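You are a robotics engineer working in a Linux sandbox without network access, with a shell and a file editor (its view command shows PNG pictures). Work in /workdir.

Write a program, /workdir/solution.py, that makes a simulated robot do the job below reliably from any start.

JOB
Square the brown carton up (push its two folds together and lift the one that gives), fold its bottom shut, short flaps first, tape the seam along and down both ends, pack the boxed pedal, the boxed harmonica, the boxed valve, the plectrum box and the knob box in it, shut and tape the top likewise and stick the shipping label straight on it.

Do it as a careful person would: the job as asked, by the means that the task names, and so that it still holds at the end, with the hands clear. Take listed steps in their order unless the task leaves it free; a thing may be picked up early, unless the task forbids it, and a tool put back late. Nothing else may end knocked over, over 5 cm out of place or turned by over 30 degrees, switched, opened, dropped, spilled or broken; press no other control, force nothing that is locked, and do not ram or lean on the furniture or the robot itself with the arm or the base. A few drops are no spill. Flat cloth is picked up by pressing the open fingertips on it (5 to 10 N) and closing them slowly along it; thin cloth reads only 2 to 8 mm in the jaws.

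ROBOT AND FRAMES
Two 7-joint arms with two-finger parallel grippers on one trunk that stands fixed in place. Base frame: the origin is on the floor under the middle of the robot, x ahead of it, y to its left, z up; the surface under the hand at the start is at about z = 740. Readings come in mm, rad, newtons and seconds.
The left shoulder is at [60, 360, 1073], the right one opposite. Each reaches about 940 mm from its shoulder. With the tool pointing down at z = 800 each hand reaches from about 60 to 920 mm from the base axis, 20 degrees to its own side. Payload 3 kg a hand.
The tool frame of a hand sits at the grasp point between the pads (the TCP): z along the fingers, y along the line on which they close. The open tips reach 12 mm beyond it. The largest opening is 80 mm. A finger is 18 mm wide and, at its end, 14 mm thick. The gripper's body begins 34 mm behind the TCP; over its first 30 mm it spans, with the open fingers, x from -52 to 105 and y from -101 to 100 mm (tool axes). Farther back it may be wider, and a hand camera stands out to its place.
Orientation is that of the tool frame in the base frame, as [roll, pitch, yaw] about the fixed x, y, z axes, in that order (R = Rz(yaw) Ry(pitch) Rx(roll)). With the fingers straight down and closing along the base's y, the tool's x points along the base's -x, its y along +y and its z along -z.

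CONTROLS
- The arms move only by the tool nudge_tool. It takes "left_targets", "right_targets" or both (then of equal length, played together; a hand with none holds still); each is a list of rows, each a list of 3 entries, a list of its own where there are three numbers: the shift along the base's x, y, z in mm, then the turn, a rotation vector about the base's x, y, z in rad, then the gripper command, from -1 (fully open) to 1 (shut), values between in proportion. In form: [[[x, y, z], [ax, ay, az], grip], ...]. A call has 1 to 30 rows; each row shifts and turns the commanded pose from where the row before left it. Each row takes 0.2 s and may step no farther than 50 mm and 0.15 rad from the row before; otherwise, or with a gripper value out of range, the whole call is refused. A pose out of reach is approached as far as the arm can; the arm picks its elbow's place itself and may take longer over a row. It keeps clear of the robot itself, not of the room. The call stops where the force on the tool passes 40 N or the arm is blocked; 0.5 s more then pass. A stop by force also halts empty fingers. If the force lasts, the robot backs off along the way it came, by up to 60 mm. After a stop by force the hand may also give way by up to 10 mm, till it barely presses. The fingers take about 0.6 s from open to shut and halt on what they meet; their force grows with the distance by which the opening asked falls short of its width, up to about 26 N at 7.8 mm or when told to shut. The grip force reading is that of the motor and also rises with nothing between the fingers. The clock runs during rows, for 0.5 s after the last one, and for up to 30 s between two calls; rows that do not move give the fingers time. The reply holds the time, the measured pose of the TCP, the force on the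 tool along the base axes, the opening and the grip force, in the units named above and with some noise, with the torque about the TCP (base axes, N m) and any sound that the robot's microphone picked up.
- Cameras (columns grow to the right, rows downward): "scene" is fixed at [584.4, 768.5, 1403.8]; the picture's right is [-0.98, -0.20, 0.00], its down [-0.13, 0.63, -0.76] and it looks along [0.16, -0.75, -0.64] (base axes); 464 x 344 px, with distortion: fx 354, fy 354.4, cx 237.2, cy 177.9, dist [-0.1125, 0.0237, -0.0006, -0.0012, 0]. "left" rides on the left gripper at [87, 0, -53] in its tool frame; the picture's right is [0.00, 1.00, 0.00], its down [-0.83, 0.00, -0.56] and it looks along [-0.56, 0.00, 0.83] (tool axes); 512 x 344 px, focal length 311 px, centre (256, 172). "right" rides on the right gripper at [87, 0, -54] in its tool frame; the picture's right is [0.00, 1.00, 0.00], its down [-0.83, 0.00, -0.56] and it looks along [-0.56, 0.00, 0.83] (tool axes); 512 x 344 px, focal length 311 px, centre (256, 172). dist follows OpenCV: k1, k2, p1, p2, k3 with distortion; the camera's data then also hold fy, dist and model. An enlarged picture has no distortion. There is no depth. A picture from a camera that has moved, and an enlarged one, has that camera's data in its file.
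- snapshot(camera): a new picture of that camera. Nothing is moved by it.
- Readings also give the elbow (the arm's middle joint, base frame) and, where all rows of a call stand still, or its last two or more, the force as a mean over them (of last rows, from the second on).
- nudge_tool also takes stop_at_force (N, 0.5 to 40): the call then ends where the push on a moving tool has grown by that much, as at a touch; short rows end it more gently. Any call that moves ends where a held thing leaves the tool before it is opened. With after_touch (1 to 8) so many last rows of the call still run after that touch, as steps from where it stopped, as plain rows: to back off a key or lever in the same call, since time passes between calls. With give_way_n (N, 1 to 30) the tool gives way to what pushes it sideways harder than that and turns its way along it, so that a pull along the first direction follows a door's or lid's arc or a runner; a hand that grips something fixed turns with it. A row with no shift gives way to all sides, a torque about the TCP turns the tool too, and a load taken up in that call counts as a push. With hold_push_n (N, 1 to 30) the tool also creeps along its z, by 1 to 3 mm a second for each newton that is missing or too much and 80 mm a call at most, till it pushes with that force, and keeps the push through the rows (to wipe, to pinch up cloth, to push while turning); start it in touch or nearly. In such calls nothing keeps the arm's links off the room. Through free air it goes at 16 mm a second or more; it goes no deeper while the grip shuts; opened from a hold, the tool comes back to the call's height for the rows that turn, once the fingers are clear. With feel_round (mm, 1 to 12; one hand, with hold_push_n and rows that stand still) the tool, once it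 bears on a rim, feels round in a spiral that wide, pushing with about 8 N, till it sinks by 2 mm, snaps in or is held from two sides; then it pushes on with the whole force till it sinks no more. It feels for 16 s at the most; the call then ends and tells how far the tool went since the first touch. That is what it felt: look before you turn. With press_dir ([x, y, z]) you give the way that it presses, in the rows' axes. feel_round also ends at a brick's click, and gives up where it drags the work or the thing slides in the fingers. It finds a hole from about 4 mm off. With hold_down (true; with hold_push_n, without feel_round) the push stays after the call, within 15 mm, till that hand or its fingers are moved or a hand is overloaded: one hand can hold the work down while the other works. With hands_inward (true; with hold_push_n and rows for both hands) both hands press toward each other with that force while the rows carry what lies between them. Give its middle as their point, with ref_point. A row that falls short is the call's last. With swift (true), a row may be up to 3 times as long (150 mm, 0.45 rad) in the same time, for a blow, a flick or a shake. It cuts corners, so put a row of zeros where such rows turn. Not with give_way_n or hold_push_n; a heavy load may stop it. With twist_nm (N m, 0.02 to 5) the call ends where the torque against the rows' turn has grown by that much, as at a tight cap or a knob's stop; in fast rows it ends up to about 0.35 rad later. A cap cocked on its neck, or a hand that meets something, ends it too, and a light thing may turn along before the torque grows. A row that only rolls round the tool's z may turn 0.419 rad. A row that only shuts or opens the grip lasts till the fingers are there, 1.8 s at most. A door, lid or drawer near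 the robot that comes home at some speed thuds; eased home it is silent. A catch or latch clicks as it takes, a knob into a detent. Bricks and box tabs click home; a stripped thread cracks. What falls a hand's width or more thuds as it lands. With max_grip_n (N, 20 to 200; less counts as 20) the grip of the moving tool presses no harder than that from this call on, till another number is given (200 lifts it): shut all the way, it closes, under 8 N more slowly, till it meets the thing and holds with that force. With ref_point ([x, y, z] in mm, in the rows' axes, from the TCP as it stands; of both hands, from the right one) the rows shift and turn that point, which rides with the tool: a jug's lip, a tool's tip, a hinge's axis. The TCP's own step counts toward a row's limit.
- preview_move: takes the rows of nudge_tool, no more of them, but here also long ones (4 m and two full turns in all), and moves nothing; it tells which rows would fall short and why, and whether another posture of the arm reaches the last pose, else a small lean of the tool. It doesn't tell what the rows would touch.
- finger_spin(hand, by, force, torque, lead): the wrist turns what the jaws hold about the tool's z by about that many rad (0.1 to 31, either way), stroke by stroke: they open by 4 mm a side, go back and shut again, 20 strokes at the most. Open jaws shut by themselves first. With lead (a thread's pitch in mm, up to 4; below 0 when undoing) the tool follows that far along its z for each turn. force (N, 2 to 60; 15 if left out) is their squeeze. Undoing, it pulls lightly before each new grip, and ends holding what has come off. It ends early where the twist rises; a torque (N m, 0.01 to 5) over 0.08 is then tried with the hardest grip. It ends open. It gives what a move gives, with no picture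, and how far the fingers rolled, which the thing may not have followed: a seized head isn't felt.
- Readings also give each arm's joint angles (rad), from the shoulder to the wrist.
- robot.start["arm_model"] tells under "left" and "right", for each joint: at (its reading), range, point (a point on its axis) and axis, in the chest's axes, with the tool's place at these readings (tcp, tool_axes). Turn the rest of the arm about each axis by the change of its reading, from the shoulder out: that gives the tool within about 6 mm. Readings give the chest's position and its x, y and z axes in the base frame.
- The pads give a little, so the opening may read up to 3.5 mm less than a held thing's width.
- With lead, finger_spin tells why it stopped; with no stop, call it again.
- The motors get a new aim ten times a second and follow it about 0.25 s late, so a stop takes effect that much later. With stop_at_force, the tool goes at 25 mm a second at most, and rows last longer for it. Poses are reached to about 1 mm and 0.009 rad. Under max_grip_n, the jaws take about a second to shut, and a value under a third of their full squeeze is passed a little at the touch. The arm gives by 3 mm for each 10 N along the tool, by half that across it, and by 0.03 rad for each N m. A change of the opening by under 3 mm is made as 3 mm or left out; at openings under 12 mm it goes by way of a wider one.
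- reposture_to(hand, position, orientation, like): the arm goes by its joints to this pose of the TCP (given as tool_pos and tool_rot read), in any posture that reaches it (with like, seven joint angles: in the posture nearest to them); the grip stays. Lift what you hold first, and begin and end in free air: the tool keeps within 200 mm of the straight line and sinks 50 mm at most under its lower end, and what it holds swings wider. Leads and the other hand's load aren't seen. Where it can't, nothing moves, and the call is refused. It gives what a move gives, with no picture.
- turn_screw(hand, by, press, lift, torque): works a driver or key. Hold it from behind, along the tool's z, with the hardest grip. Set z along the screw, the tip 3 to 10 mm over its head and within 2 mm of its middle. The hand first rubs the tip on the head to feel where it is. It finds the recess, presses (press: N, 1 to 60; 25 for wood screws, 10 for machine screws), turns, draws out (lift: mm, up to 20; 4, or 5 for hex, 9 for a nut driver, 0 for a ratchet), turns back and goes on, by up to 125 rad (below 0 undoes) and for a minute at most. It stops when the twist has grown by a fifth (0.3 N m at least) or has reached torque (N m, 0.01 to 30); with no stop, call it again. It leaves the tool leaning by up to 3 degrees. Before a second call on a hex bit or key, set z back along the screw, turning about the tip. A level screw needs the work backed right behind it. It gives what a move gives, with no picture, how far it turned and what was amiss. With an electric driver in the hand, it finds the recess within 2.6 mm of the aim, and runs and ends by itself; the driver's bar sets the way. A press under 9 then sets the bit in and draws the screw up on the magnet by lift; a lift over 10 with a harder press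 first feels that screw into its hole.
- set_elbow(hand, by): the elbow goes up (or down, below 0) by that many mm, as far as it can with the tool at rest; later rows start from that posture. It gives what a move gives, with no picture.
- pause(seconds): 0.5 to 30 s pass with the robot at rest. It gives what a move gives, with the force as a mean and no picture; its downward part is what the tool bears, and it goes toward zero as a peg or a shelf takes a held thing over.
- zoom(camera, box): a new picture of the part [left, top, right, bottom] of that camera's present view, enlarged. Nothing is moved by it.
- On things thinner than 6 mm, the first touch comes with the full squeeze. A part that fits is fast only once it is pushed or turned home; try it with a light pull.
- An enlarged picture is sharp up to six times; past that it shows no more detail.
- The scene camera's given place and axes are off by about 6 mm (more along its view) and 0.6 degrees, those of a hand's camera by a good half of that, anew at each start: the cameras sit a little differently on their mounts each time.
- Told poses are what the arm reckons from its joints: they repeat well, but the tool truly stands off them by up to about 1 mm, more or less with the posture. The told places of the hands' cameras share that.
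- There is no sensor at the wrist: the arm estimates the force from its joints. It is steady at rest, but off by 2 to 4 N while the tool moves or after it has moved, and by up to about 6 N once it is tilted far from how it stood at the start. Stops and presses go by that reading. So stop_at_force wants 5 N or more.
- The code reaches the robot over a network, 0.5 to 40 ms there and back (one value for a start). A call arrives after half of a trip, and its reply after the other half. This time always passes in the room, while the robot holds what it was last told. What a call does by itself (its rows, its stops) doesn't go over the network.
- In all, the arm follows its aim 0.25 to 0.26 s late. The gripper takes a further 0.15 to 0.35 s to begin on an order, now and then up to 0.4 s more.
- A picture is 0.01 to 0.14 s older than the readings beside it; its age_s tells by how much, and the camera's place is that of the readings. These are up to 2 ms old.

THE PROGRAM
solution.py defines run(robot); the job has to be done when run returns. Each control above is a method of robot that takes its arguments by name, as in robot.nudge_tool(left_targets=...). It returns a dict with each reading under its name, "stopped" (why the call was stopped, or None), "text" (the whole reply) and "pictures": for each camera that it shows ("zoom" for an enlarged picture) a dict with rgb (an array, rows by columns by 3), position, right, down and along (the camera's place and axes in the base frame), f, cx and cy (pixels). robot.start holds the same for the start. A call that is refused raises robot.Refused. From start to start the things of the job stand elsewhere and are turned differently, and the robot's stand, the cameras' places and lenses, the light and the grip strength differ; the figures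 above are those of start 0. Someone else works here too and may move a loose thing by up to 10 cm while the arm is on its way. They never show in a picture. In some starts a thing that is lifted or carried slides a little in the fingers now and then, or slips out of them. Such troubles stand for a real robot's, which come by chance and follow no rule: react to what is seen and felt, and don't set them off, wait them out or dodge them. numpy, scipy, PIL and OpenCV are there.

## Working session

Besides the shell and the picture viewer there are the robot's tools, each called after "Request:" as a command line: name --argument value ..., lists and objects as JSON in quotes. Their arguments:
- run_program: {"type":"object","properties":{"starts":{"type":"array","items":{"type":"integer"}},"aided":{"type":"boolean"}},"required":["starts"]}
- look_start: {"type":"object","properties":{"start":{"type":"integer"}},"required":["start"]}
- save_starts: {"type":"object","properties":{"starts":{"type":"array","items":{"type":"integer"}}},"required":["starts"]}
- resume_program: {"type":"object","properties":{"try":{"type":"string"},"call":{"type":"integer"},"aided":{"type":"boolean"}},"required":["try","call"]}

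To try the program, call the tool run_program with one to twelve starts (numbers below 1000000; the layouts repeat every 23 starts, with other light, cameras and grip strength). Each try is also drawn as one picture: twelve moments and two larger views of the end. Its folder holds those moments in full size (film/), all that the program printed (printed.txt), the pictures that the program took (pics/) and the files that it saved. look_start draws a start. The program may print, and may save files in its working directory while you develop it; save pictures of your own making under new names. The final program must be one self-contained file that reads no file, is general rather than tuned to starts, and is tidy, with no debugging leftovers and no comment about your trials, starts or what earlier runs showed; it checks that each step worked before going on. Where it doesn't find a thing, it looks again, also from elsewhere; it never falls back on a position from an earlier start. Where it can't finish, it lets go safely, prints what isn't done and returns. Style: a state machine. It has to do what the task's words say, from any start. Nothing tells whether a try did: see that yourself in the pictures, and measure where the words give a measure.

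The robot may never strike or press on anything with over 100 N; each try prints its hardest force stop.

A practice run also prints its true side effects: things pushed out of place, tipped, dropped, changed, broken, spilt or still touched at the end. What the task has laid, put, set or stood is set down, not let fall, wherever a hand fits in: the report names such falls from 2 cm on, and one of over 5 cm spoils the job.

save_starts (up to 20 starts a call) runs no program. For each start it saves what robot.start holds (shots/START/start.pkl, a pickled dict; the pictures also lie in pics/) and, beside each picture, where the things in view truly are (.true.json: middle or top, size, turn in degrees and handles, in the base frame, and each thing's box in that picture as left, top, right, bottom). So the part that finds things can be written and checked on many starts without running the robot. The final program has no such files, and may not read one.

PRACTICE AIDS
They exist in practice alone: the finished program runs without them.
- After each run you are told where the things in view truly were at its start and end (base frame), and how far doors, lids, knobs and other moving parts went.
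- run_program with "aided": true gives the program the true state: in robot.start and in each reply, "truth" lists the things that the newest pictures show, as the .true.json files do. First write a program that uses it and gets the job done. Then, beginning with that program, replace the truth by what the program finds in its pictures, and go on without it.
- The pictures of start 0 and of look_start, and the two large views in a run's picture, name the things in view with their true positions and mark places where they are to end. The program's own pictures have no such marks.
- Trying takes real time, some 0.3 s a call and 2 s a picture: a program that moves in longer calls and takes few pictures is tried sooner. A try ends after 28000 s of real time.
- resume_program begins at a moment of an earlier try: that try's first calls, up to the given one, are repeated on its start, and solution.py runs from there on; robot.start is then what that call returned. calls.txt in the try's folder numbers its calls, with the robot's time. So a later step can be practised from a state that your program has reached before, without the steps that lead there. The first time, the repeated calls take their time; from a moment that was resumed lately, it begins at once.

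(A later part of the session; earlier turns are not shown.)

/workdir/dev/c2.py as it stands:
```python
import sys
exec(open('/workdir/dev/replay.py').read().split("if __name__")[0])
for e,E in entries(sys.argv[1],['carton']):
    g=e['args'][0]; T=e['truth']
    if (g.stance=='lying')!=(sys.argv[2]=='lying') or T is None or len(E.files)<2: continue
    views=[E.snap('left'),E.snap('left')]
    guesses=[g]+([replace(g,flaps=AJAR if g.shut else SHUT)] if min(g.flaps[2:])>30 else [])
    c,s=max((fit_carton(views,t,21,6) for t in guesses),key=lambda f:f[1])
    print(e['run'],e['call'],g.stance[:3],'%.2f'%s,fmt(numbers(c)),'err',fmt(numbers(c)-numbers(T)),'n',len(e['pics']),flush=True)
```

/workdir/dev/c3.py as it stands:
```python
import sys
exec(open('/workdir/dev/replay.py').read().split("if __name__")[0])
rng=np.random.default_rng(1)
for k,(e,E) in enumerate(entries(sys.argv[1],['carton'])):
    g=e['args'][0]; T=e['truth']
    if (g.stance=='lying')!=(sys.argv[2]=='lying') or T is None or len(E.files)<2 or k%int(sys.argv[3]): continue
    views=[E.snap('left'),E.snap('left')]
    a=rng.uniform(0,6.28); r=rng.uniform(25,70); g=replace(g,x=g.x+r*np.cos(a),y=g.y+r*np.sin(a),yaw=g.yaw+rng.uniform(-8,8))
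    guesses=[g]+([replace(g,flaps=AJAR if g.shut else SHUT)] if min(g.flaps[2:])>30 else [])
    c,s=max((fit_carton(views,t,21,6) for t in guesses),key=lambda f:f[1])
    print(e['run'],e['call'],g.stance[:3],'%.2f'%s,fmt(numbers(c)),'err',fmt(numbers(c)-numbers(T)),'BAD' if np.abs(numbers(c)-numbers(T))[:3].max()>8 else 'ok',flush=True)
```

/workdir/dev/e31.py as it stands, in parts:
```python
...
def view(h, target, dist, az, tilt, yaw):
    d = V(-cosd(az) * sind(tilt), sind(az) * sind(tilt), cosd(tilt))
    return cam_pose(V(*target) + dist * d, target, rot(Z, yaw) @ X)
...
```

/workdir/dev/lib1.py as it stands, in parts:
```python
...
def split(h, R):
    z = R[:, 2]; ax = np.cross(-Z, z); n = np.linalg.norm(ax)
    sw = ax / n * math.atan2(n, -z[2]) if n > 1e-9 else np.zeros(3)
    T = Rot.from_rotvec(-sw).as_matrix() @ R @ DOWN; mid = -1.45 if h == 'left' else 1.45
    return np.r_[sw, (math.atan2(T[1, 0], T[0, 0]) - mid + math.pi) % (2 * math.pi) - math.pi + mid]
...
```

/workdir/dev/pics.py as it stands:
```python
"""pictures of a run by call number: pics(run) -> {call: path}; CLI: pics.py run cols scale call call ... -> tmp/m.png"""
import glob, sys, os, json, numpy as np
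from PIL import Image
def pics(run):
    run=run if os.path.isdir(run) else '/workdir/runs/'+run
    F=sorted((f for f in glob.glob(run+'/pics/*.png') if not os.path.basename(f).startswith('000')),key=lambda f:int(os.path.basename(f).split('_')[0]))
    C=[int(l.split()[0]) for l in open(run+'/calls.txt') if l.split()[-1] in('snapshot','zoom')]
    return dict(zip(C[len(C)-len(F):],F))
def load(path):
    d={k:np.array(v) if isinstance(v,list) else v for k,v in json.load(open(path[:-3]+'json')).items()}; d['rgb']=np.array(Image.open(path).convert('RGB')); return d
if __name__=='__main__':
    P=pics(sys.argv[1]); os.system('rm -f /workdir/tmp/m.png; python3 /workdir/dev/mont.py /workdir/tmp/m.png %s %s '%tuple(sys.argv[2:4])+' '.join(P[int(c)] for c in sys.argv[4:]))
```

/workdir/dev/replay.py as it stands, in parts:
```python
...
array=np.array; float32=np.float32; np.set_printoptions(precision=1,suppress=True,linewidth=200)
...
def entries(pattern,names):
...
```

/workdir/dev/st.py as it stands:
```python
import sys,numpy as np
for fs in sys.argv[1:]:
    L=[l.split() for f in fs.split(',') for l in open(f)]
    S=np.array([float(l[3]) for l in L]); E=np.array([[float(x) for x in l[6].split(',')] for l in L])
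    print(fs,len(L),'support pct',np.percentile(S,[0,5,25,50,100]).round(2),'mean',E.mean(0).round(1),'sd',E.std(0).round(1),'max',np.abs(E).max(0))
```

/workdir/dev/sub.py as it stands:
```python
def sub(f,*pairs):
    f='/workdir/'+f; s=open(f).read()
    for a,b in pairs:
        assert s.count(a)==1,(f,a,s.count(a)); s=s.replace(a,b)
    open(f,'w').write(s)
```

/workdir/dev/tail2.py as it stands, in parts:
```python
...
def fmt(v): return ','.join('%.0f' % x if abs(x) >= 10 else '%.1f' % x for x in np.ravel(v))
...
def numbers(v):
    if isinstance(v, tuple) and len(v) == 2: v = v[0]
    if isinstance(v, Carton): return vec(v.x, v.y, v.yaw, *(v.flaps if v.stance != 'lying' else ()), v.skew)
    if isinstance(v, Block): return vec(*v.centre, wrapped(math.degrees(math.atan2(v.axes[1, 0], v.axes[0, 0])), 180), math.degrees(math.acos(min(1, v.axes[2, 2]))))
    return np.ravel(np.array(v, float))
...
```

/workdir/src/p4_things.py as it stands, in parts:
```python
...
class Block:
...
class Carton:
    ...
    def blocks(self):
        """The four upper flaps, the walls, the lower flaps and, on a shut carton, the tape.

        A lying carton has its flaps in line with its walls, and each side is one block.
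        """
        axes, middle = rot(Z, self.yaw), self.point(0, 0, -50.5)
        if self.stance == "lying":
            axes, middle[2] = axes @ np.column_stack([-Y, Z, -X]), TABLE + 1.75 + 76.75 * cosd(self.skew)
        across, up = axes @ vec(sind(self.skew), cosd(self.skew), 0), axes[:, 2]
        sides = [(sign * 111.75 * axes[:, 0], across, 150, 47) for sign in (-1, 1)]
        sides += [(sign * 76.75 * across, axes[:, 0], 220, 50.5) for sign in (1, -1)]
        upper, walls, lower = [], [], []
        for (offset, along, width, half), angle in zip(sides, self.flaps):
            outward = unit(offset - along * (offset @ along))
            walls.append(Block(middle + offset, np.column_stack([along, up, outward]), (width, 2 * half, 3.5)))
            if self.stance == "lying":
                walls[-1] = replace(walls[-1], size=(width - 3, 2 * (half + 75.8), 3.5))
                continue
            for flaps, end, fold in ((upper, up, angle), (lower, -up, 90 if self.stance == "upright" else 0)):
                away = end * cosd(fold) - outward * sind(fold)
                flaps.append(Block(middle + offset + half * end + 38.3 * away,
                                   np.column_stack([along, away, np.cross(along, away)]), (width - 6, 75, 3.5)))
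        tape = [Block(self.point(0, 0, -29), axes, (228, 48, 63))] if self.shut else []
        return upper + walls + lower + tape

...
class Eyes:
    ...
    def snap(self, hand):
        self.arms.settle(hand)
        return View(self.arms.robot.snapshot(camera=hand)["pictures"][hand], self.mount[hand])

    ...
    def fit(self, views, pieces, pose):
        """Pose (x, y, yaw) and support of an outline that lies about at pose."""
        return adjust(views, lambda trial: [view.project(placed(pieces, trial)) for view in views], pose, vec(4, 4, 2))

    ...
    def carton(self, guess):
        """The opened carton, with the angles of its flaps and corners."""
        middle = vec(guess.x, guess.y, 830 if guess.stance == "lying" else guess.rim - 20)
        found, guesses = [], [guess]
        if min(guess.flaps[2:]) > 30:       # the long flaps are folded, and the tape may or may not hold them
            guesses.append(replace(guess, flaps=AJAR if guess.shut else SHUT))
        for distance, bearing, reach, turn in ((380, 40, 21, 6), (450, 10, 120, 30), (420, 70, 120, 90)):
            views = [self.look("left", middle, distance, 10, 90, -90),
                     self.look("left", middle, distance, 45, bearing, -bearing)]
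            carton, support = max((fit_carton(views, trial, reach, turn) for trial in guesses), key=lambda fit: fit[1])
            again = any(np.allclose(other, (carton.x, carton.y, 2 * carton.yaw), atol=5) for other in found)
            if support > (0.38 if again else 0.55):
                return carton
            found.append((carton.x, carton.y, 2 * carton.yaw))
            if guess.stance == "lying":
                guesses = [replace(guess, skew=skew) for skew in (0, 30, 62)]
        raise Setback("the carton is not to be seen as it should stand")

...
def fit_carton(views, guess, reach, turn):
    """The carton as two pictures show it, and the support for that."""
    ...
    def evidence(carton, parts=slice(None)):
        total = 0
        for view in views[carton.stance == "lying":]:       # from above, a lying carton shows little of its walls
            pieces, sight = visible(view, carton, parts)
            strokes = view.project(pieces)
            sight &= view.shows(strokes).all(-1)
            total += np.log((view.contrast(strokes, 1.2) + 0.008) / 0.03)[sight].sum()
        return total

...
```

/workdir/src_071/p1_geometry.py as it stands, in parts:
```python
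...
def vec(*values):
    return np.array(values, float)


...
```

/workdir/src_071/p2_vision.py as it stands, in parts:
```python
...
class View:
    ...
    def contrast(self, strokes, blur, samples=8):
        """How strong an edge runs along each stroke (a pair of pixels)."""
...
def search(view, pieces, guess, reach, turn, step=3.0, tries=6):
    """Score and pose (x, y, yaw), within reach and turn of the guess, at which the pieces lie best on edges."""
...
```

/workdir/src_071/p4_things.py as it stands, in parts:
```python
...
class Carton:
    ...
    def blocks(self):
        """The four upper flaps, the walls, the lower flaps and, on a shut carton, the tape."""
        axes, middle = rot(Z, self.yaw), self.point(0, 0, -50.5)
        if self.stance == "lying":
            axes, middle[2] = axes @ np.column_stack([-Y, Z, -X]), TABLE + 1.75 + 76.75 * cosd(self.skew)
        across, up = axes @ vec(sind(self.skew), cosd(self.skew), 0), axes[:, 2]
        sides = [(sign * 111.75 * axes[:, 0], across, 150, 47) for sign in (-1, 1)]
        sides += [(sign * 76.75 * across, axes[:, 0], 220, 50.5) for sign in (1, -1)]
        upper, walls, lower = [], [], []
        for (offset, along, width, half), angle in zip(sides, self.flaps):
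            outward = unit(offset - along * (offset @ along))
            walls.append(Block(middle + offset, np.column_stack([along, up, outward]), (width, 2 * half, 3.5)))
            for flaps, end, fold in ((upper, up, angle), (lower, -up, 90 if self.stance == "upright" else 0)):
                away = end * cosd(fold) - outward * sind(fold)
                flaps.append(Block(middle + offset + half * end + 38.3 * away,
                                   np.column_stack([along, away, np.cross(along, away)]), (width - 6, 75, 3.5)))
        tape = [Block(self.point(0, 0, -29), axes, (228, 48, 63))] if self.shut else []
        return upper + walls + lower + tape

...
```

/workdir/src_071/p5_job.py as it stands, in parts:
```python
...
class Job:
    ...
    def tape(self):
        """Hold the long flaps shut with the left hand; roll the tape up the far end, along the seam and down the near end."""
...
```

View /workdir/tmp/m.png

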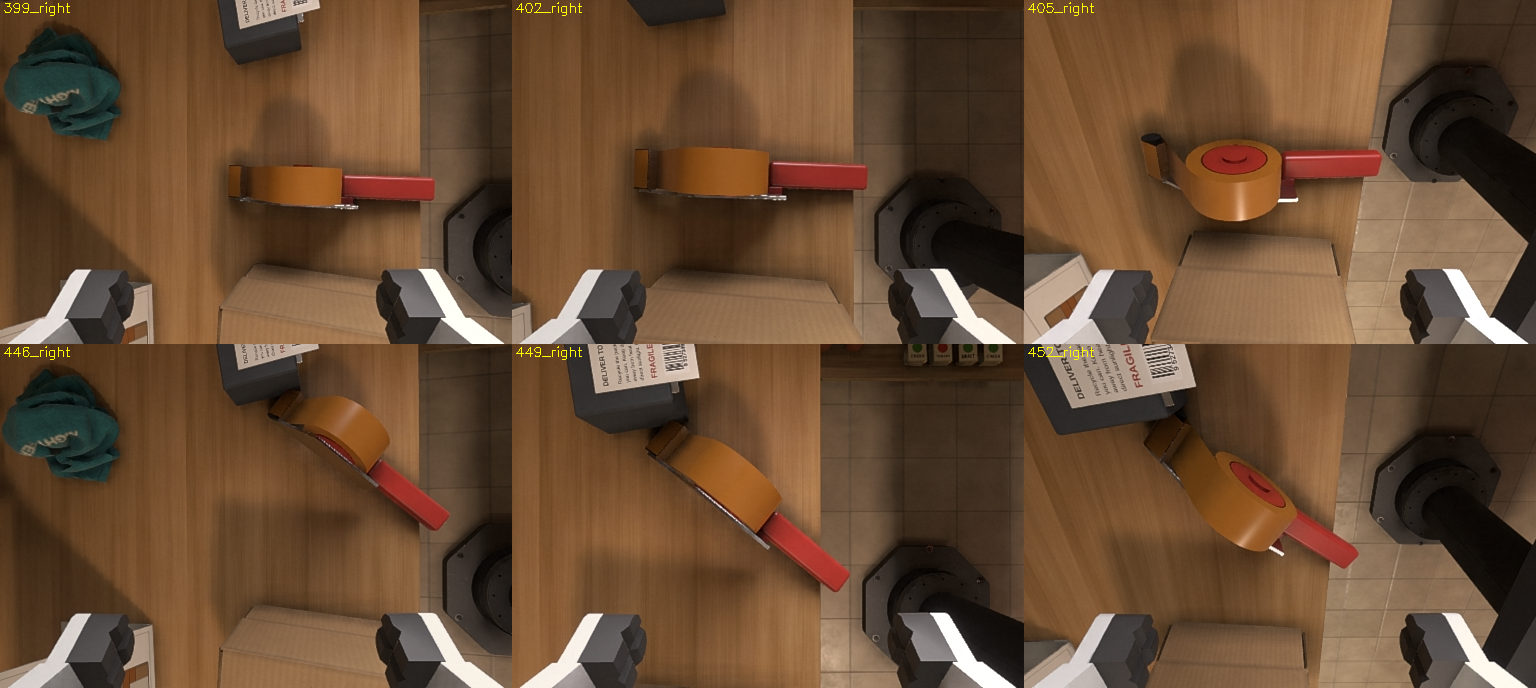

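```bash
cd /workdir && sed -i 's/fit_carton(views,t,21,6)/fit_carton(views,t,*((60,9) if g.stance=="lying" else (21,6)))/' dev/c2.py dev/c3.py
(timeout 500 python3 dev/c3.py '0[67][91]*' lying 1 > tmp/l3.txt &  (timeout 500 python3 dev/c2.py '07*' lying > tmp/l1.txt; timeout 500 python3 dev/c2.py '06[5-9]*' lying > tmp/l2.txt); wait); grep BAD tmp/l3.txt | sort -k4 -n -r | head -8; grep -c BAD tmp/l3.txt; wc -l tmp/l3.txt; cat tmp/l1.txt tmp/l2.txt | sort -k4 -n | head -6; python3 dev/st.py tmp/l1a.txt,tmp/l2a.txt tmp/l1.txt,tmp/l2.txt; cat dev/x1.py
```

```text
061_start0 57 lyi 0.55 685,-25,-0.4,65 err -33,2.5,-0.4,-2.1 BAD
061_start19 57 lyi 0.51 686,35,-0.9,65 err -31,0.8,0.1,-0.7 BAD
061_start4 58 lyi 0.43 632,82,-0.3,64 err -37,1.5,-0.3,-1.6 BAD
061_start12 57 lyi 0.41 635,-120,-0.3,63 err -31,0.9,-0.3,-3.0 BAD
061_start13 57 lyi 0.38 677,-71,-0.4,70 err -29,-1.1,0.6,4.6 BAD
5
84 tmp/l3.txt
068_start8 58 lyi 0.41 628,-20,-0.4,63 err -41,1.5,-0.4,-2.4 n 2
068_start15 58 lyi 0.43 632,-17,-0.5,63 err -33,1.9,-0.5,-2.7 n 2
068_start3 58 lyi 0.43 632,-21,0.1,63 err -34,1.6,0.1,-2.2 n 2
068_start16 55 lyi 0.44 635,-113,-5.0,63 err -22,2.9,0.0,-3.0 n 2
068_start5 58 lyi 0.44 633,-13,0.8,64 err -36,1.3,-0.2,-2.0 n 2
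068_start11 58 lyi 0.46 682,32,0.5,64 err -34,3.5,-0.5,-1.8 n 2
tmp/l1a.txt,tmp/l2a.txt 109 support pct [0.44 0.5  0.56 0.64 0.87] mean [-0.1  0.6 -0.  -0.5] sd [1.4 1.6 0.4 1.3] max [8.6 8.7 1.5 6.6]
tmp/l1.txt,tmp/l2.txt 109 support pct [0.41 0.46 0.56 0.64 0.87] mean [-3.4  0.6 -0.  -0.5] sd [10.6  1.5  0.4  1.1] max [41.   3.7  1.5  3. ]

# ---- experiment: drops without the carton
def _survey(self):
    _inner_survey(self)
    self.carton = self.work_place("upright"); self.carton = replace(self.carton, flaps=AJAR)
    self.to_do = ["drop 1", "drop 2", "drop 3"][:DROPS] + ["tape the top"]
    self.rng = np.random.default_rng(int(self.flat[0] * 100) % 1000); self.order = list(self.rng.permutation(5)); del self.rng
    return self.tidy_gun
DROPS = 2
_inner_survey = Job.survey; _survey.__name__ = 'survey'; Job.survey = _survey
Job.see_carton = lambda self, **kw: self.arms.park("right") or self.carton
def _next(self):
    return self.drop if self.to_do[0].startswith("drop") else None
Job.next_step = _next
def drop(self):
    self.to_do.pop(0); k = int(self.order.pop()); arms = self.arms
    self.grasp_gun(gun_grip(self.gun)); self.roller = ROLLER
    path = [self.gun_swing(-130, 55), self.gun_swing(-130, 55) + [self.gun_at(-145, -74, 80, -150)], self.gun_swing(-20, 75), self.gun_swing(-20, 75)[:5], self.gun_swing(-130, 55)[:5]][k]
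    arms.move("right", *path, step=25)
    print('DROP kind', k, file=LOG, flush=True)
    arms.move("right", Aim(opening=45), wait=8, strict=False)
    self.back_off(); arms.park()
    return self.tidy_gun
Job.drop = drop
```

```bash
cd /workdir && cp src_071/p4_things.py src/p4_things.py && sed -i 's/fit_carton(views,t,\*((60,9) if g.stance=="lying" else (21,6)))/fit_carton(views,t,21,6)/' dev/c2.py dev/c3.py && cat > /tmp/e2.py <<'EOF'
exec(open('dev/sub.py').read())
sub('src/p4_things.py',
('''        middle = vec(guess.x, guess.y, 830 if guess.stance == "lying" else guess.rim - 20)
        found, guesses''','''        def seen_before(carton):
            return any(math.dist((carton.x, carton.y), (other.x, other.y)) < 7 and abs(carton.yaw - other.yaw) < 2.5
                       for other in found)

        middle = vec(guess.x, guess.y, 830 if guess.stance == "lying" else guess.rim - 20)
        found, guesses'''),
('''            carton, support = max((fit_carton(views, trial, reach, turn) for trial in guesses), key=lambda fit: fit[1])
            again = any(np.allclose(other, (carton.x, carton.y, 2 * carton.yaw), atol=5) for other in found)
            if support > (0.38 if again else 0.55):
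                return carton
            found.append((carton.x, carton.y, 2 * carton.yaw))
''','''            fits = [fit_carton(views, trial, reach, turn) for trial in guesses]
            fits += [fit_carton(views, other, 6, 2) for other in found]
            carton, support = max(fits, key=lambda fit: fit[1] + 0.05 * seen_before(fit[0]))
            if support > (0.4 if seen_before(carton) else 0.55):
                return carton
            found.append(carton)
'''))
EOF
python3 /tmp/e2.py
cat > dev/c4.py <<'EOF'
import sys
exec(open('/workdir/dev/replay.py').read().split("if __name__")[0])
for e,E in entries(sys.argv[1],['carton']):
    if len(E.files)<4 or e['truth'] is None: continue
    try: c=E.carton(*e['args']); print(e['run'],e['call'],c.stance[:3],E.used,fmt(numbers(c)),'err',fmt(numbers(c)-numbers(e['truth'])),flush=True)
    except (Out,Setback): print(e['run'],e['call'],'FAIL',E.used,flush=True)
EOF
(timeout 550 python3 dev/c4.py '071*' > tmp/l1.txt & timeout 550 python3 dev/c4.py '06[89]*' > tmp/l2.txt; wait); cat tmp/l1.txt tmp/l2.txt
```

```text
071_start25 121 bot 4 655,-59,-90,-1.6,-1.0,0.3,-0.1,0.8 err 0.5,-1.9,0.4,-1.6,-1.0,0.3,-0.1,0.8
071_start25 139 bot 4 655,-26,-8.9,0.4,-3.3,-0.2,0.1,-1.0 err -2.6,0.4,0.1,0.4,-3.3,-0.2,0.1,-1.0
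071_start26 77 lyi 4 672,61,1.8,-2.7 err 3.6,0.9,-0.2,-0.5
071_start26 156 bot 4 663,-17,-8.4,0.5,0.1,-0.0,-0.3,0.0 err 1.5,0.2,-0.4,0.4,0.1,-0.0,-0.3,0.0
071_start26 168 bot 4 663,-17,-8.4,0.6,0.0,0.1,-0.4,0.2 err 1.5,0.4,-0.4,0.5,0.0,0.1,-0.4,0.2
071_start26 709 upr 4 653,-23,-3.9,91,90,34,47,1.7 err 3.6,0.6,0.1,-0.6,2.5,0.5,0.4,-0.0
071_start27 58 lyi 4 668,80,0.9,65 err 1.6,1.3,-0.1,-0.7
071_start30 470 bot 4 666,-24,-8.4,90,90,90,90,1.1 err 3.5,0.2,-0.4,0.0,0.0,0.0,0.0,2.5
071_start30 520 bot 4 661,-27,-8.2,4.2,95,-5.4,25,0.5 err 1.8,-2.7,-1.2,-86,5.1,-95,-65,1.9
071_start30 549 FAIL 6
071_start30 568 FAIL 6
071_start30 587 FAIL 6
071_start30 606 FAIL 6
071_start31 57 lyi 4 665,-16,1.3,63 err -4.4,3.0,0.3,-2.1
071_start31 81 lyi 4 670,81,4.6,10.0 err -0.1,16,1.6,12
071_start31 105 lyi 4 673,90,6.7,2.2 err -1.2,5.7,0.7,3.8
071_start31 134 lyi 4 673,86,6.6,1.1 err -1.1,2.3,0.6,2.7
071_start34 118 bot 4 677,-15,-7.3,-0.2,0.0,0.1,-0.6,0.2 err 2.3,1.8,-0.3,-0.2,0.0,0.1,-0.6,0.2
071_start37 138 bot 4 659,-13,-7.3,0.4,0.1,0.0,-0.2,0.2 err -0.3,0.7,0.7,0.5,0.1,0.0,-0.2,-0.2
071_start38 60 lyi 4 666,-19,-0.4,64 err 1.8,1.1,0.6,-1.2
071_start38 112 bot 4 654,-17,-90,0.2,-0.7,0.2,0.3,0.5 err 0.8,-1.9,0.3,0.2,-0.7,0.2,0.3,0.5
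071_start38 130 bot 4 654,-16,-7.7,1.5,-1.1,-0.2,0.1,0.5 err -1.4,-0.7,0.3,1.2,-1.1,-0.2,0.1,0.5
071_start38 142 bot 4 654,-16,-7.7,1.7,-0.8,-0.4,-1.0,0.7 err -1.3,-0.7,0.3,1.4,-0.8,-0.4,-1.0,0.2
071_start38 324 upr 2 658,-18,-6.4,0.6,-0.3,0.3,0.9,0.8 err 1.8,-1.4,-0.4,0.6,-0.3,-0.4,0.4,0.8
068_start11 89 lyi 4 719,115,2.6,-1.6 err 2.1,3.5,-0.4,0.6
068_start11 123 bot 4 674,-15,-7.7,0.5,-0.1,0.4,-0.8,0.8 err 1.3,2.1,0.3,0.2,-0.1,0.4,-0.8,0.8
068_start11 676 upr 2 661,20,1.1,90,90,90,90,1.6 err 2.8,2.0,0.1,-1.1,-4.5,-0.4,-0.3,0.4
068_start15 76 FAIL 4
068_start15 94 FAIL 4
068_start15 116 bot 4 653,-16,-90,-0.5,0.4,-0.3,0.4,-0.7 err -0.2,-0.2,-0.1,-0.5,0.4,-0.3,0.4,-0.7
068_start15 675 upr 2 660,-17,-5.1,90,90,90,90,1.5 err 1.8,-0.3,-0.1,-1.6,0.0,-0.3,-0.3,-0.8
068_start15 780 upr 2 661,-18,-4.5,90,90,90,90,2.7 err -0.8,-0.3,0.5,-1.5,0.0,-0.3,-0.2,0.4
068_start15 872 upr 2 666,-19,-4.0,90,90,90,90,1.4 err 1.3,-0.4,0.0,-1.4,0.0,-0.3,-0.2,-1.1
068_start15 895 upr 2 664,-19,-4.0,90,90,90,90,2.8 err 0.1,-0.3,-0.0,-1.4,0.0,-0.3,-0.2,0.0
068_start16 85 lyi 2 661,-34,-3.5,-1.0 err -4.9,0.8,-0.5,1.2
068_start17 75 lyi 4 665,28,2.3,-4.9 err -2.3,-2.4,-0.7,-2.8
068_start17 109 lyi 4 670,31,2.7,-2.4 err 2.8,0.6,-0.3,-0.3
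068_start18 692 upr 2 662,-16,-5.6,90,90,90,90,1.5 err 0.4,-0.3,0.4,-1.6,0.0,-0.3,-0.3,-0.7
068_start18 716 upr 2 662,-16,-5.4,90,90,90,90,1.3 err 0.3,-0.3,0.6,-1.6,0.0,-0.3,-0.3,-1.0
068_start18 739 upr 2 662,-16,-5.5,90,90,90,90,1.4 err 0.5,-0.4,0.5,-1.6,0.0,-0.3,-0.3,-0.8
068_start2 76 lyi 2 667,22,1.9,-1.9 err -0.6,0.6,-0.1,0.3
068_start2 126 bot 4 657,-59,-90,-1.5,1.4,0.3,-0.1,0.0 err 1.2,-0.4,0.2,-1.5,1.4,0.3,-0.1,0.0
068_start20 104 bot 4 656,-62,-89,-2.1,2.1,-0.2,0.1,1.1 err 0.5,-3.1,0.2,-2.1,2.1,-0.2,0.1,1.1
068_start20 691 upr 2 665,-29,-6.1,90,90,90,90,0.9 err 1.9,0.1,-0.1,-1.8,-0.4,-0.3,-0.3,-0.3
068_start22 76 lyi 2 662,74,2.0,-2.2 err -4.2,0.5,-0.0,0.0
068_start22 110 lyi 2 662,74,2.2,-2.2 err -3.8,0.5,0.2,-0.0
068_start3 149 bot 4 659,-19,-7.7,3.3,-0.0,-0.5,-2.7,-0.0 err 0.1,-0.8,0.3,3.3,-0.0,-0.5,-2.7,-0.0
068_start3 210 bot 4 658,-18,-5.9,7.6,90,49,43,-1.3 err -3.0,-0.4,0.1,-83,2.0,2.8,-0.8,-1.2
068_start5 76 lyi 2 665,67,2.6,-1.2 err -2.5,0.6,-0.4,0.9
068_start5 110 bot 4 655,-17,-90,-1.1,0.8,-0.4,0.8,0.4 err 0.5,-2.9,0.3,-1.1,0.8,-0.4,0.8,0.4
068_start5 182 bot 4 664,-17,-6.6,87,88,46,47,-2.2 err -3.1,-0.9,-0.6,-1.4,-0.5,0.9,0.8,-1.7
068_start8 642 upr 2 664,-21,-6.0,90,90,90,90,2.5 err 1.5,-1.3,-0.0,0.0,0.0,-0.3,-0.2,-0.3
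068_start8 661 upr 2 665,-21,-6.1,90,90,90,90,2.5 err 1.6,-1.4,-0.1,0.0,0.0,-0.3,-0.2,-0.3
068_start8 681 upr 2 664,-21,-6.0,90,90,90,90,2.7 err 1.2,-1.4,0.0,0.0,0.0,-0.3,-0.2,-0.1
068_start8 700 upr 2 664,-21,-6.0,90,90,90,90,2.6 err 1.4,-1.4,-0.0,0.0,0.0,-0.3,-0.2,-0.2
068_start9 76 lyi 2 668,167,1.3,-0.3 err -2.4,2.8,-0.7,1.9
068_start9 94 lyi 4 668,165,1.3,-2.1 err -2.4,0.6,-0.7,0.1
069_start23 139 bot 4 675,-16,-7.6,-0.5,0.6,-0.4,-0.1,0.4 err 2.4,1.2,-0.6,-0.2,0.6,-0.4,-0.1,0.1
069_start24 58 lyi 4 668,-45,0.4,64 err 2.0,2.8,0.4,-1.3
069_start24 110 bot 4 656,-61,-90,-2.0,0.7,-0.1,-0.1,-0.8 err 0.2,0.7,0.7,-2.0,0.7,-0.1,-0.1,-0.8
069_start27 58 lyi 4 667,80,0.5,65 err 0.3,1.1,-0.5,-1.1
069_start30 110 lyi 4 668,11,2.5,-2.1 err 1.5,-1.4,-0.5,0.1
069_start30 296 bot 4 674,-49,-4.1,77,90,51,52,0.6 err 0.9,-1.6,-0.1,-14,1.7,-0.3,0.1,2.0
069_start33 58 lyi 4 667,-24,0.6,65 err 2.0,1.4,0.6,-0.6
069_start44 57 lyi 4 670,-123,1.1,65 err 2.2,2.1,0.1,-0.9
069_start44 110 bot 4 656,-109,-91,-1.6,1.8,0.7,-1.0,-0.6 err 0.5,-1.2,-0.1,-1.6,1.8,0.7,-1.0,-0.6
```

```bash
cd /workdir && cat > dev/c5.py <<'EOF'
import sys, os
V=sys.argv[1]
src_edit={'cap':[('np.log((view.contrast(strokes, 1.2) + 0.008) / 0.03)','np.log((np.minimum(view.contrast(strokes, 1.2), %s) + 0.008) / 0.03)'%os.environ.get('CAP',0.06))],
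 'mer':[('''(width, 2 * half, 3.5)))
''','''(width, 2 * half, 3.5)))
            if self.stance == "lying":
                walls[-1] = replace(walls[-1], size=(width - 3, 2 * (half + 75.8), 3.5))
                continue
''')]}
exec(open('/workdir/dev/replay.py').read().split("if __name__")[0])
s=open('/workdir/src/p4_things.py').read()
for k in V.split(','):
    for a,b in src_edit.get(k,[]): assert a in s; s=s.replace(a,b)
exec(s)
R=[]
for pat in ('07*','06[5-9]*'):
  for e,E in entries(pat,['carton']):
    g=e['args'][0]; T=e['truth']
    if g.stance!='lying' or T is None or g.skew>30: continue
    for reach,turn in ((21,6),(120,30)):
        if len(E.files)<2: break
        views=[E.snap('left'),E.snap('left')]
        c,sup=fit_carton(views,g if reach<30 else replace(g,skew=0),reach,turn); err=numbers(c)-numbers(T); R.append(np.r_[sup,err])
        if np.abs(err).max()>5.5: print(V,e['run'],e['call'],reach,'%.2f'%sup,'err',fmt(err),flush=True)
R=np.array(R); print(V,len(R),'support',np.percentile(R[:,0],[0,5,25,50]).round(2).tolist(),'sd',R[:,1:].std(0).round(1),'mean',R[:,1:].mean(0).round(1))
EOF
( (timeout 570 python3 dev/c5.py none; timeout 280 python3 dev/c5.py mer) > tmp/l1.txt & (timeout 570 python3 dev/c5.py cap; timeout 280 python3 dev/c5.py mer,cap) > tmp/l2.txt; wait); cat tmp/l1.txt tmp/l2.txt
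```

```text
none 071_start31 81 120 0.58 err -0.1,16,1.6,12
none 071_start31 105 120 0.52 err -1.2,5.7,0.7,3.8
none 071_start31 134 120 0.49 err -1.6,5.6,0.4,3.5
none 068_start11 89 21 0.53 err -3.1,5.6,-0.3,2.7
none 068_start15 76 21 0.49 err 1.6,-15,0.3,-10
none 068_start15 76 120 0.48 err 1.4,21,0.3,16
none 068_start15 94 120 0.51 err 1.2,19,0.3,14
none 068_start17 75 120 0.51 err 1.1,23,-0.8,16
none 068_start17 109 120 0.43 err 1.8,15,-0.6,10
none 068_start22 76 120 0.49 err -4.7,15,0.1,11
none 068_start22 110 120 0.48 err -4.1,15,-0.3,10
none 068_start9 76 120 0.50 err -2.8,21,-0.9,16
none 90 support [0.43, 0.48, 0.55, 0.6] sd [2.  5.6 0.4 4.1] mean [-0.3  1.7 -0.   1.3]
mer 068_start2 110 21 0.64 err 1.3,8.7,0.2,6.6
mer 068_start5 76 120 0.47 err 1.1,8.6,-0.5,4.4
mer 90 support [0.47, 0.5, 0.55, 0.6] sd [1.  2.  0.5 1.4] mean [ 0.1  0.3 -0.   0.2]
cap 071_start31 105 120 0.45 err -1.5,6.3,0.7,3.2
cap 068_start15 76 21 0.49 err 1.6,-15,0.3,-10
cap 068_start22 110 120 0.52 err -4.1,15,-0.1,10
cap 068_start5 76 120 0.53 err -2.5,6.5,-0.8,4.5
cap 90 support [0.42, 0.48, 0.55, 0.6] sd [2.1 2.7 0.4 1.8] mean [-0.4  0.4 -0.   0.2]
mer,cap 068_start22 110 21 0.59 err -0.8,10,-0.0,8.1
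mer,cap 068_start5 76 120 0.47 err 1.1,8.6,-0.5,4.4
mer,cap 90 support [0.47, 0.5, 0.55, 0.61] sd [1.  1.9 0.5 1.3] mean [ 0.1  0.4 -0.   0.3]
```

```bash
cd /workdir && cat > /tmp/e2.py <<'EOF'
exec(open('dev/sub.py').read())
sub('src/p4_things.py',
('''        """The four upper flaps, the walls, the lower flaps and, on a shut carton, the tape."""''',
 '''        """The four upper flaps, the walls, the lower flaps and, on a shut carton, the tape.

        A lying carton has its flaps in line with its walls, and each of its sides is one block.
        """'''),
('''            walls.append(Block(middle + offset, np.column_stack([along, up, outward]), (width, 2 * half, 3.5)))
''','''            size = (width - 3, 2 * half + 151.6, 3.5) if self.stance == "lying" else (width, 2 * half, 3.5)
            walls.append(Block(middle + offset, np.column_stack([along, up, outward]), size))
'''),
('''        return upper + walls + lower + tape''','''        return walls if self.stance == "lying" else upper + walls + lower + tape'''))
EOF
python3 /tmp/e2.py; sed -i "s/if len(E.files)<4 or e\['truth'\] is None: continue/if len(E.files)<4 or e['truth'] is None or (len(sys.argv)>2 and e['args'][0].stance!=sys.argv[2]): continue/" dev/c4.py
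(timeout 550 python3 dev/c4.py '07*' lying > tmp/l1.txt & timeout 550 python3 dev/c4.py '06[1-9]*' lying > tmp/l2.txt; wait); cat tmp/l1.txt tmp/l2.txt; python3 dev/pics.py 071_start30 4 0.75 470 473 520 523 448 451 210 200 2>&1 | tail -1
```

```text
071_start26 77 lyi 4 670,60,2.0,-1.7 err 2.0,0.4,0.0,0.5
071_start27 58 lyi 2 666,80,0.8,64 err -0.7,1.2,-0.2,-1.5
071_start31 57 lyi 2 669,-16,1.6,64 err -0.6,2.5,0.6,-1.5
071_start31 81 lyi 2 669,67,3.6,-3.8 err -0.9,1.6,0.6,-1.6
071_start31 105 lyi 4 671,88,6.5,1.6 err -2.7,3.6,0.5,3.2
071_start31 134 lyi 4 672,86,6.5,-2.6 err -2.2,2.4,0.5,-1.0
071_start38 60 lyi 2 664,-19,-0.6,64 err -0.3,0.9,0.4,-1.2
061_start12 74 lyi 2 669,-40,1.6,-2.1 err 1.2,-1.0,-0.4,0.1
062_start0 74 lyi 2 722,57,1.9,-0.7 err 0.3,0.9,-0.1,1.5
062_start0 106 lyi 2 722,56,2.0,-2.1 err 0.4,0.1,0.0,0.1
062_start1 88 FAIL 6
062_start1 119 FAIL 6
062_start1 150 FAIL 6
062_start10 75 lyi 2 667,60,0.9,-1.8 err -1.0,-0.2,-0.1,0.4
062_start10 93 lyi 2 667,60,1.3,-1.8 err -1.0,-0.4,0.3,0.4
062_start12 74 lyi 2 669,-39,1.8,-2.0 err 0.9,-0.4,-0.2,0.2
062_start19 74 lyi 2 718,114,2.2,-2.2 err -0.3,-1.8,0.2,-0.0
062_start21 74 lyi 2 669,-37,2.4,3.1 err 0.2,6.4,-0.6,5.3
062_start21 92 lyi 2 670,-43,2.6,-2.2 err 0.7,0.4,-0.4,0.0
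062_start6 66 lyi 2 670,18,3.5,-2.1 err -0.3,-1.0,0.5,0.1
062_start7 75 lyi 2 670,11,0.3,-0.8 err -1.1,0.5,-0.7,1.4
062_start7 93 lyi 2 670,11,0.4,-2.0 err -1.2,-0.4,-0.6,0.2Traceback (most recent call last):
  File "/workdir/dev/c4.py", line 3, in <module>
    for e,E in entries(sys.argv[1],['carton']):
               ~~~~~~~^^^^^^^^^^^^^^^^^^^^^^^^
  File "<string>", line 16, in entries
ValueError: invalid literal for int() with base 10: ''
```

```bash
cd /workdir && for d in runs/0[5-7]*; do n=$(grep -h "left the tool" $d/printed.txt 2>/dev/null | cut -d: -f1 | tr '\n' ' '); [ -n "$n" ] && echo "$(basename $d): $n"; done | cut -c1-150; grep -E '^(21[89]|22[0-9]|23[0-2]) ' runs/071_start40/trace.txt | cut -c1-130
```

```text
062_start21: return_gun 
062_start4: stow stow 
062_start6: stow 
062_start7: return_gun 
068_start18: stow 
068_start20: stow stow 
068_start9: tape 
069_start27: tidy_gun stow 
069_start30: tape 
069_start36: tidy_gun 
069_start37: tape tape return_gun 
069_start42: stow 
070_start10: drop 
070_start9: drop 
071_start26: stow stow 
071_start30: tape return_gun 
071_start37: stow 
071_start40: return_gun 
218 528s feel:586 nud r[ 788  -45 1025] F[2 0 2] o21.8 g40 q[-0.32  0.87  0.81  1.46  0.98  0.73  1.  ] 
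219 530s feel:586 nud r[ 786  -45 1025] F[1 1 2] o21.8 g41 q[-0.32  0.86  0.81  1.47  0.99  0.73  1.  ] 
220 531s feel:586 nud r[ 784  -45 1025] F[2 1 2] o21.8 g40 q[-0.33  0.86  0.82  1.48  0.99  0.72  0.99] 
221 532s feel:586 nud r[ 782  -45 1025] F[1 2 2] o21.8 g40 q[-0.33  0.85  0.82  1.49  1.    0.72  0.98] 
222 533s feel:586 nud r[ 780  -44 1025] F[1 1 2] o21.8 g40 q[-0.34  0.85  0.82  1.5   1.    0.72  0.98] 
223 534s feel:586 nud r[ 778  -44 1025] F[2 1 2] o21.8 g40 q[-0.35  0.86  0.84  1.51  0.98  0.7   0.99] 
224 535s feel:586 nud r[ 777  -45 1025] F[4 2 1] o21.8 g40 q[-0.36  0.85  0.85  1.52  0.98  0.7   0.98] 
225 536s feel:586 nud r[ 775  -45 1025] F[6 1 1] o21.8 g40 q[-0.36  0.85  0.85  1.53  0.99  0.7   0.96] 
226 538s feel:586 nud r[ 774  -45 1025] F[7 1 1] o21.8 g40 q[-0.37  0.85  0.86  1.54  1.    0.7   0.95] 
227 539s feel:586 nud r[ 772  -45 1025] F[8 1 1] o21.8 g40 q[-0.37  0.85  0.86  1.54  1.    0.7   0.94] 
228 540s back_off:139 nud l[604 -22 995] F[ 1  0 -1] o59.5 g0 q[ 0.24  0.37  0.43  1.86 -0.36  0.79  0.74] 
229 542s back_off:139 pau l[604 -22 995] F[ 1 -1 -1] o59.5 g0 q[ 0.24  0.37  0.43  1.86 -0.36  0.79  0.74] r[ 770  -44 1025] F[ 1 
230 545s recover:145 nud l[ 501  419 1081] F[ 0 -1 -1] o79.4 g0 q[-0.19 -0.31  0.05  2.38  0.02  1.08 -0.15] 
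231 549s return_gun:644 nud r[ 692 -239 1170] F[ 1 -1 -7] o21.8 g40 q[-0.96  0.25  0.98  1.93  1.27  1.11  0.62] 
232 554s return_gun:645 nud r[ 670 -352  823] F[0 0 0] o0.0 g31 q[-0.1   0.52  0.09  2.18 -0.24  0.14  0.2 ] stopped in row 23 (ri
```

```bash
cd /workdir && grep -E '^(209|21[0-7]) ' runs/071_start40/trace.txt | cut -c1-100; echo; grep -E '^(29[7-9]|30[0-9]|31[0-4]) ' runs/071_start40/trace.txt | cut -c1-100; python3 - <<'EOF'
import re,glob
for d in sorted(glob.glob('/workdir/runs/071_*'))+sorted(glob.glob('/workdir/runs/069_*')):
    L=open(d+'/trace.txt').read().split('\n'); out=[]; cur=[]
    for l in L:
        if ' feel:' in l: cur.append(l)
        elif cur:
            F=[list(map(int,re.search(r'F\[(.*?)\]',x).group(1).split())) for x in cur]
            if 'tape:' in l or 'back_off' in l: out.append((len(cur),[f[0] for f in F[-5:]]))
            cur=[]
    print(d[-11:],[o for i,o in enumerate(out) if i%3==0][:3])
EOF
```

```text
209 510s tape:594 nud l[607 -22 988] F[ 0 -1  0] o79.4 g0 q[ 0.22  0.39  0.44  1.85 -0.37  0.78  0.7
210 514s tape:596 nud l[607 -23 933] F[-1  0 15] o58.4 g0 q[ 0.26  0.47  0.39  1.88 -0.44  0.67  0.7
211 516s tape:598 nud l[606 -24 933] F[-6  1 24] o58.6 g0 q[ 0.26  0.47  0.39  1.88 -0.44  0.67  0.7
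212 522s tape:602 nud r[ 814  -50 1026] F[ 0  2 -1] o21.8 g40 q[-0.26  0.93  0.76  1.33  0.92  0.78 
213 523s feel:582 nud r[ 804  -48 1025] F[1 1 1] o21.8 g40 q[-0.29  0.91  0.78  1.38  0.95  0.76  1.
214 524s feel:583 nud r[ 804  -48 1025] F[1 1 2] o21.8 g40 q[-0.29  0.91  0.78  1.38  0.95  0.76  1.
215 525s feel:586 nud r[ 794  -46 1025] F[1 0 6] o21.8 g40 q[-0.3   0.88  0.8   1.44  0.97  0.74  1.
216 526s feel:586 nud r[ 792  -46 1025] F[1 1 4] o21.8 g40 q[-0.31  0.88  0.8   1.44  0.97  0.74  1.
217 527s feel:586 nud r[ 790  -45 1026] F[2 0 3] o21.8 g40 q[-0.31  0.87  0.8   1.46  0.98  0.73  1.

297 701s tape:594 nud l[599 -20 988] F[ 0 -1  0] o79.4 g0 q[ 0.11  0.39  0.56  1.88 -0.43  0.78  0.7
298 705s tape:596 nud l[599 -21 933] F[ 0  0 16] o58.7 g0 q[ 0.16  0.47  0.5   1.91 -0.51  0.68  0.8
299 706s tape:598 nud l[599 -22 933] F[-4  0 23] o58.7 g0 q[ 0.16  0.48  0.5   1.9  -0.51  0.68  0.8
300 713s tape:602 nud r[ 803  -51 1023] F[-1  0 -5] o21.8 g40 q[-0.39  0.98  0.94  1.42  0.79  0.66 
301 714s feel:582 nud r[ 794  -49 1024] F[-1  0 -6] o21.8 g40 q[-0.42  0.97  0.98  1.47  0.78  0.63 
302 715s feel:583 nud r[ 794  -49 1024] F[ 0  0 -6] o21.8 g40 q[-0.42  0.97  0.98  1.47  0.78  0.63 
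303 716s feel:586 nud r[ 785  -48 1024] F[ 0  0 -6] o21.8 g40 q[-0.44  0.96  1.    1.52  0.8   0.61 
304 718s feel:586 nud r[ 784  -47 1023] F[ 2 -1 -6] o21.8 g40 q[-0.44  0.95  1.    1.52  0.8   0.61 
305 719s feel:586 nud r[ 782  -47 1023] F[ 4  0 -6] o21.8 g40 q[-0.45  0.95  1.    1.53  0.8   0.6  
306 720s feel:586 nud r[ 780  -48 1024] F[ 5 -1 -6] o21.8 g40 q[-0.46  0.95  1.01  1.54  0.81  0.59 
307 721s feel:586 nud r[ 779  -48 1024] F[ 6 -1 -6] o21.8 g40 q[-0.46  0.95  1.02  1.55  0.81  0.59 
308 722s feel:586 nud r[ 777  -47 1023] F[ 7 -1 -7] o21.8 g40 q[-0.46  0.94  1.02  1.56  0.82  0.58 
309 725s tape:604 nud r[ 772  -48 1094] F[ 6  0 -4] o22.2 g40 q[-0.49  0.82  1.04  1.57  0.83  0.63 
310 729s tape:605 nud r[ 794  -50 1120] F[ 0  0 -7] o21.8 g41 q[-0.39  0.83  0.94  1.38  0.76  0.8  
311 730s feel:582 nud r[ 794  -49 1116] F[-1  1 -6] o21.8 g40 q[-0.39  0.84  0.94  1.39  0.77  0.79 
312 731s feel:583 nud r[ 794  -50 1116] F[ 0  1 -6] o21.8 g40 q[-0.39  0.84  0.94  1.39  0.77  0.79 
313 732s feel:586 nud r[ 794  -50 1113] F[-1  0 -6] o21.8 g40 q[-0.39  0.84  0.94  1.39  0.77  0.79 
314 733s feel:586 nud r[ 793  -49 1111] F[-1  0 -6] o21.8 g40 q[-0.39  0.84  0.94  1.4   0.77  0.79 
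071_start25 [(8, [2, 5, 5, 5, 7]), (10, [4, 5, 6, 7, 8])]
071_start26 [(10, [7, 6, 7, 8, 9])]
071_start27 [(8, [1, 2, 3, 4, 5]), (8, [1, 2, 2, 2, 5])]
071_start28 [(8, [3, 4, 5, 5, 5]), (7, [4, 4, 5, 5, 8])]
071_start30 [(9, [7, 8, 10, 11, 13])]
071_start31 []
071_start32 [(10, [4, 5, 4, 5, 6]), (9, [3, 4, 5, 6, 9])]
071_start34 [(9, [2, 2, 4, 5, 6]), (10, [5, 6, 6, 9, 12])]
071_start36 [(10, [2, 4, 3, 4, 5]), (8, [0, 2, 3, 4, 6])]
071_start37 [(12, [6, 6, 7, 7, 9]), (9, [4, 5, 6, 7, 9])]
071_start38 [(7, [1, 1, 2, 4, 5]), (8, [3, 4, 6, 6, 7])]
071_start40 [(15, [2, 4, 6, 7, 8]), (11, [-3, -4, -4, -6, -7]), (9, [-2, -2, -4, -6, -7])]
069_start23 [(10, [4, 6, 7, 7, 7]), (8, [3, 3, 6, 6, 8])]
069_start24 [(9, [5, 6, 6, 6, 6]), (9, [4, 6, 7, 7, 10])]
069_start27 [(7, [2, 3, 4, 4, 4]), (10, [-2, -3, -2, -2, -2]), (11, [-3, -3, -2, -2, -2])]
069_start29 [(10, [4, 5, 4, 5, 6]), (9, [1, 3, 3, 3, 7])]
069_start30 [(8, [8, 8, 9, 10, 10])]
069_start33 [(8, [3, 5, 5, 6, 7]), (8, [4, 6, 5, 6, 9])]
069_start35 [(8, [4, 6, 7, 8, 8]), (8, [5, 6, 7, 8, 10])]
069_start36 [(12, [3, 3, 5, 4, 6]), (7, [0, 1, 2, 3, 4])]
069_start37 [(10, [5, 6, 6, 7, 8])]
069_start39 [(9, [5, 7, 7, 7, 8]), (9, [5, 6, 6, 8, 10])]
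069_start42 [(9, [5, 6, 6, 7, 8]), (10, [4, 5, 6, 8, 10])]
069_start44 [(8, [4, 5, 5, 6, 6]), (8, [3, 4, 6, 7, 8])]
```

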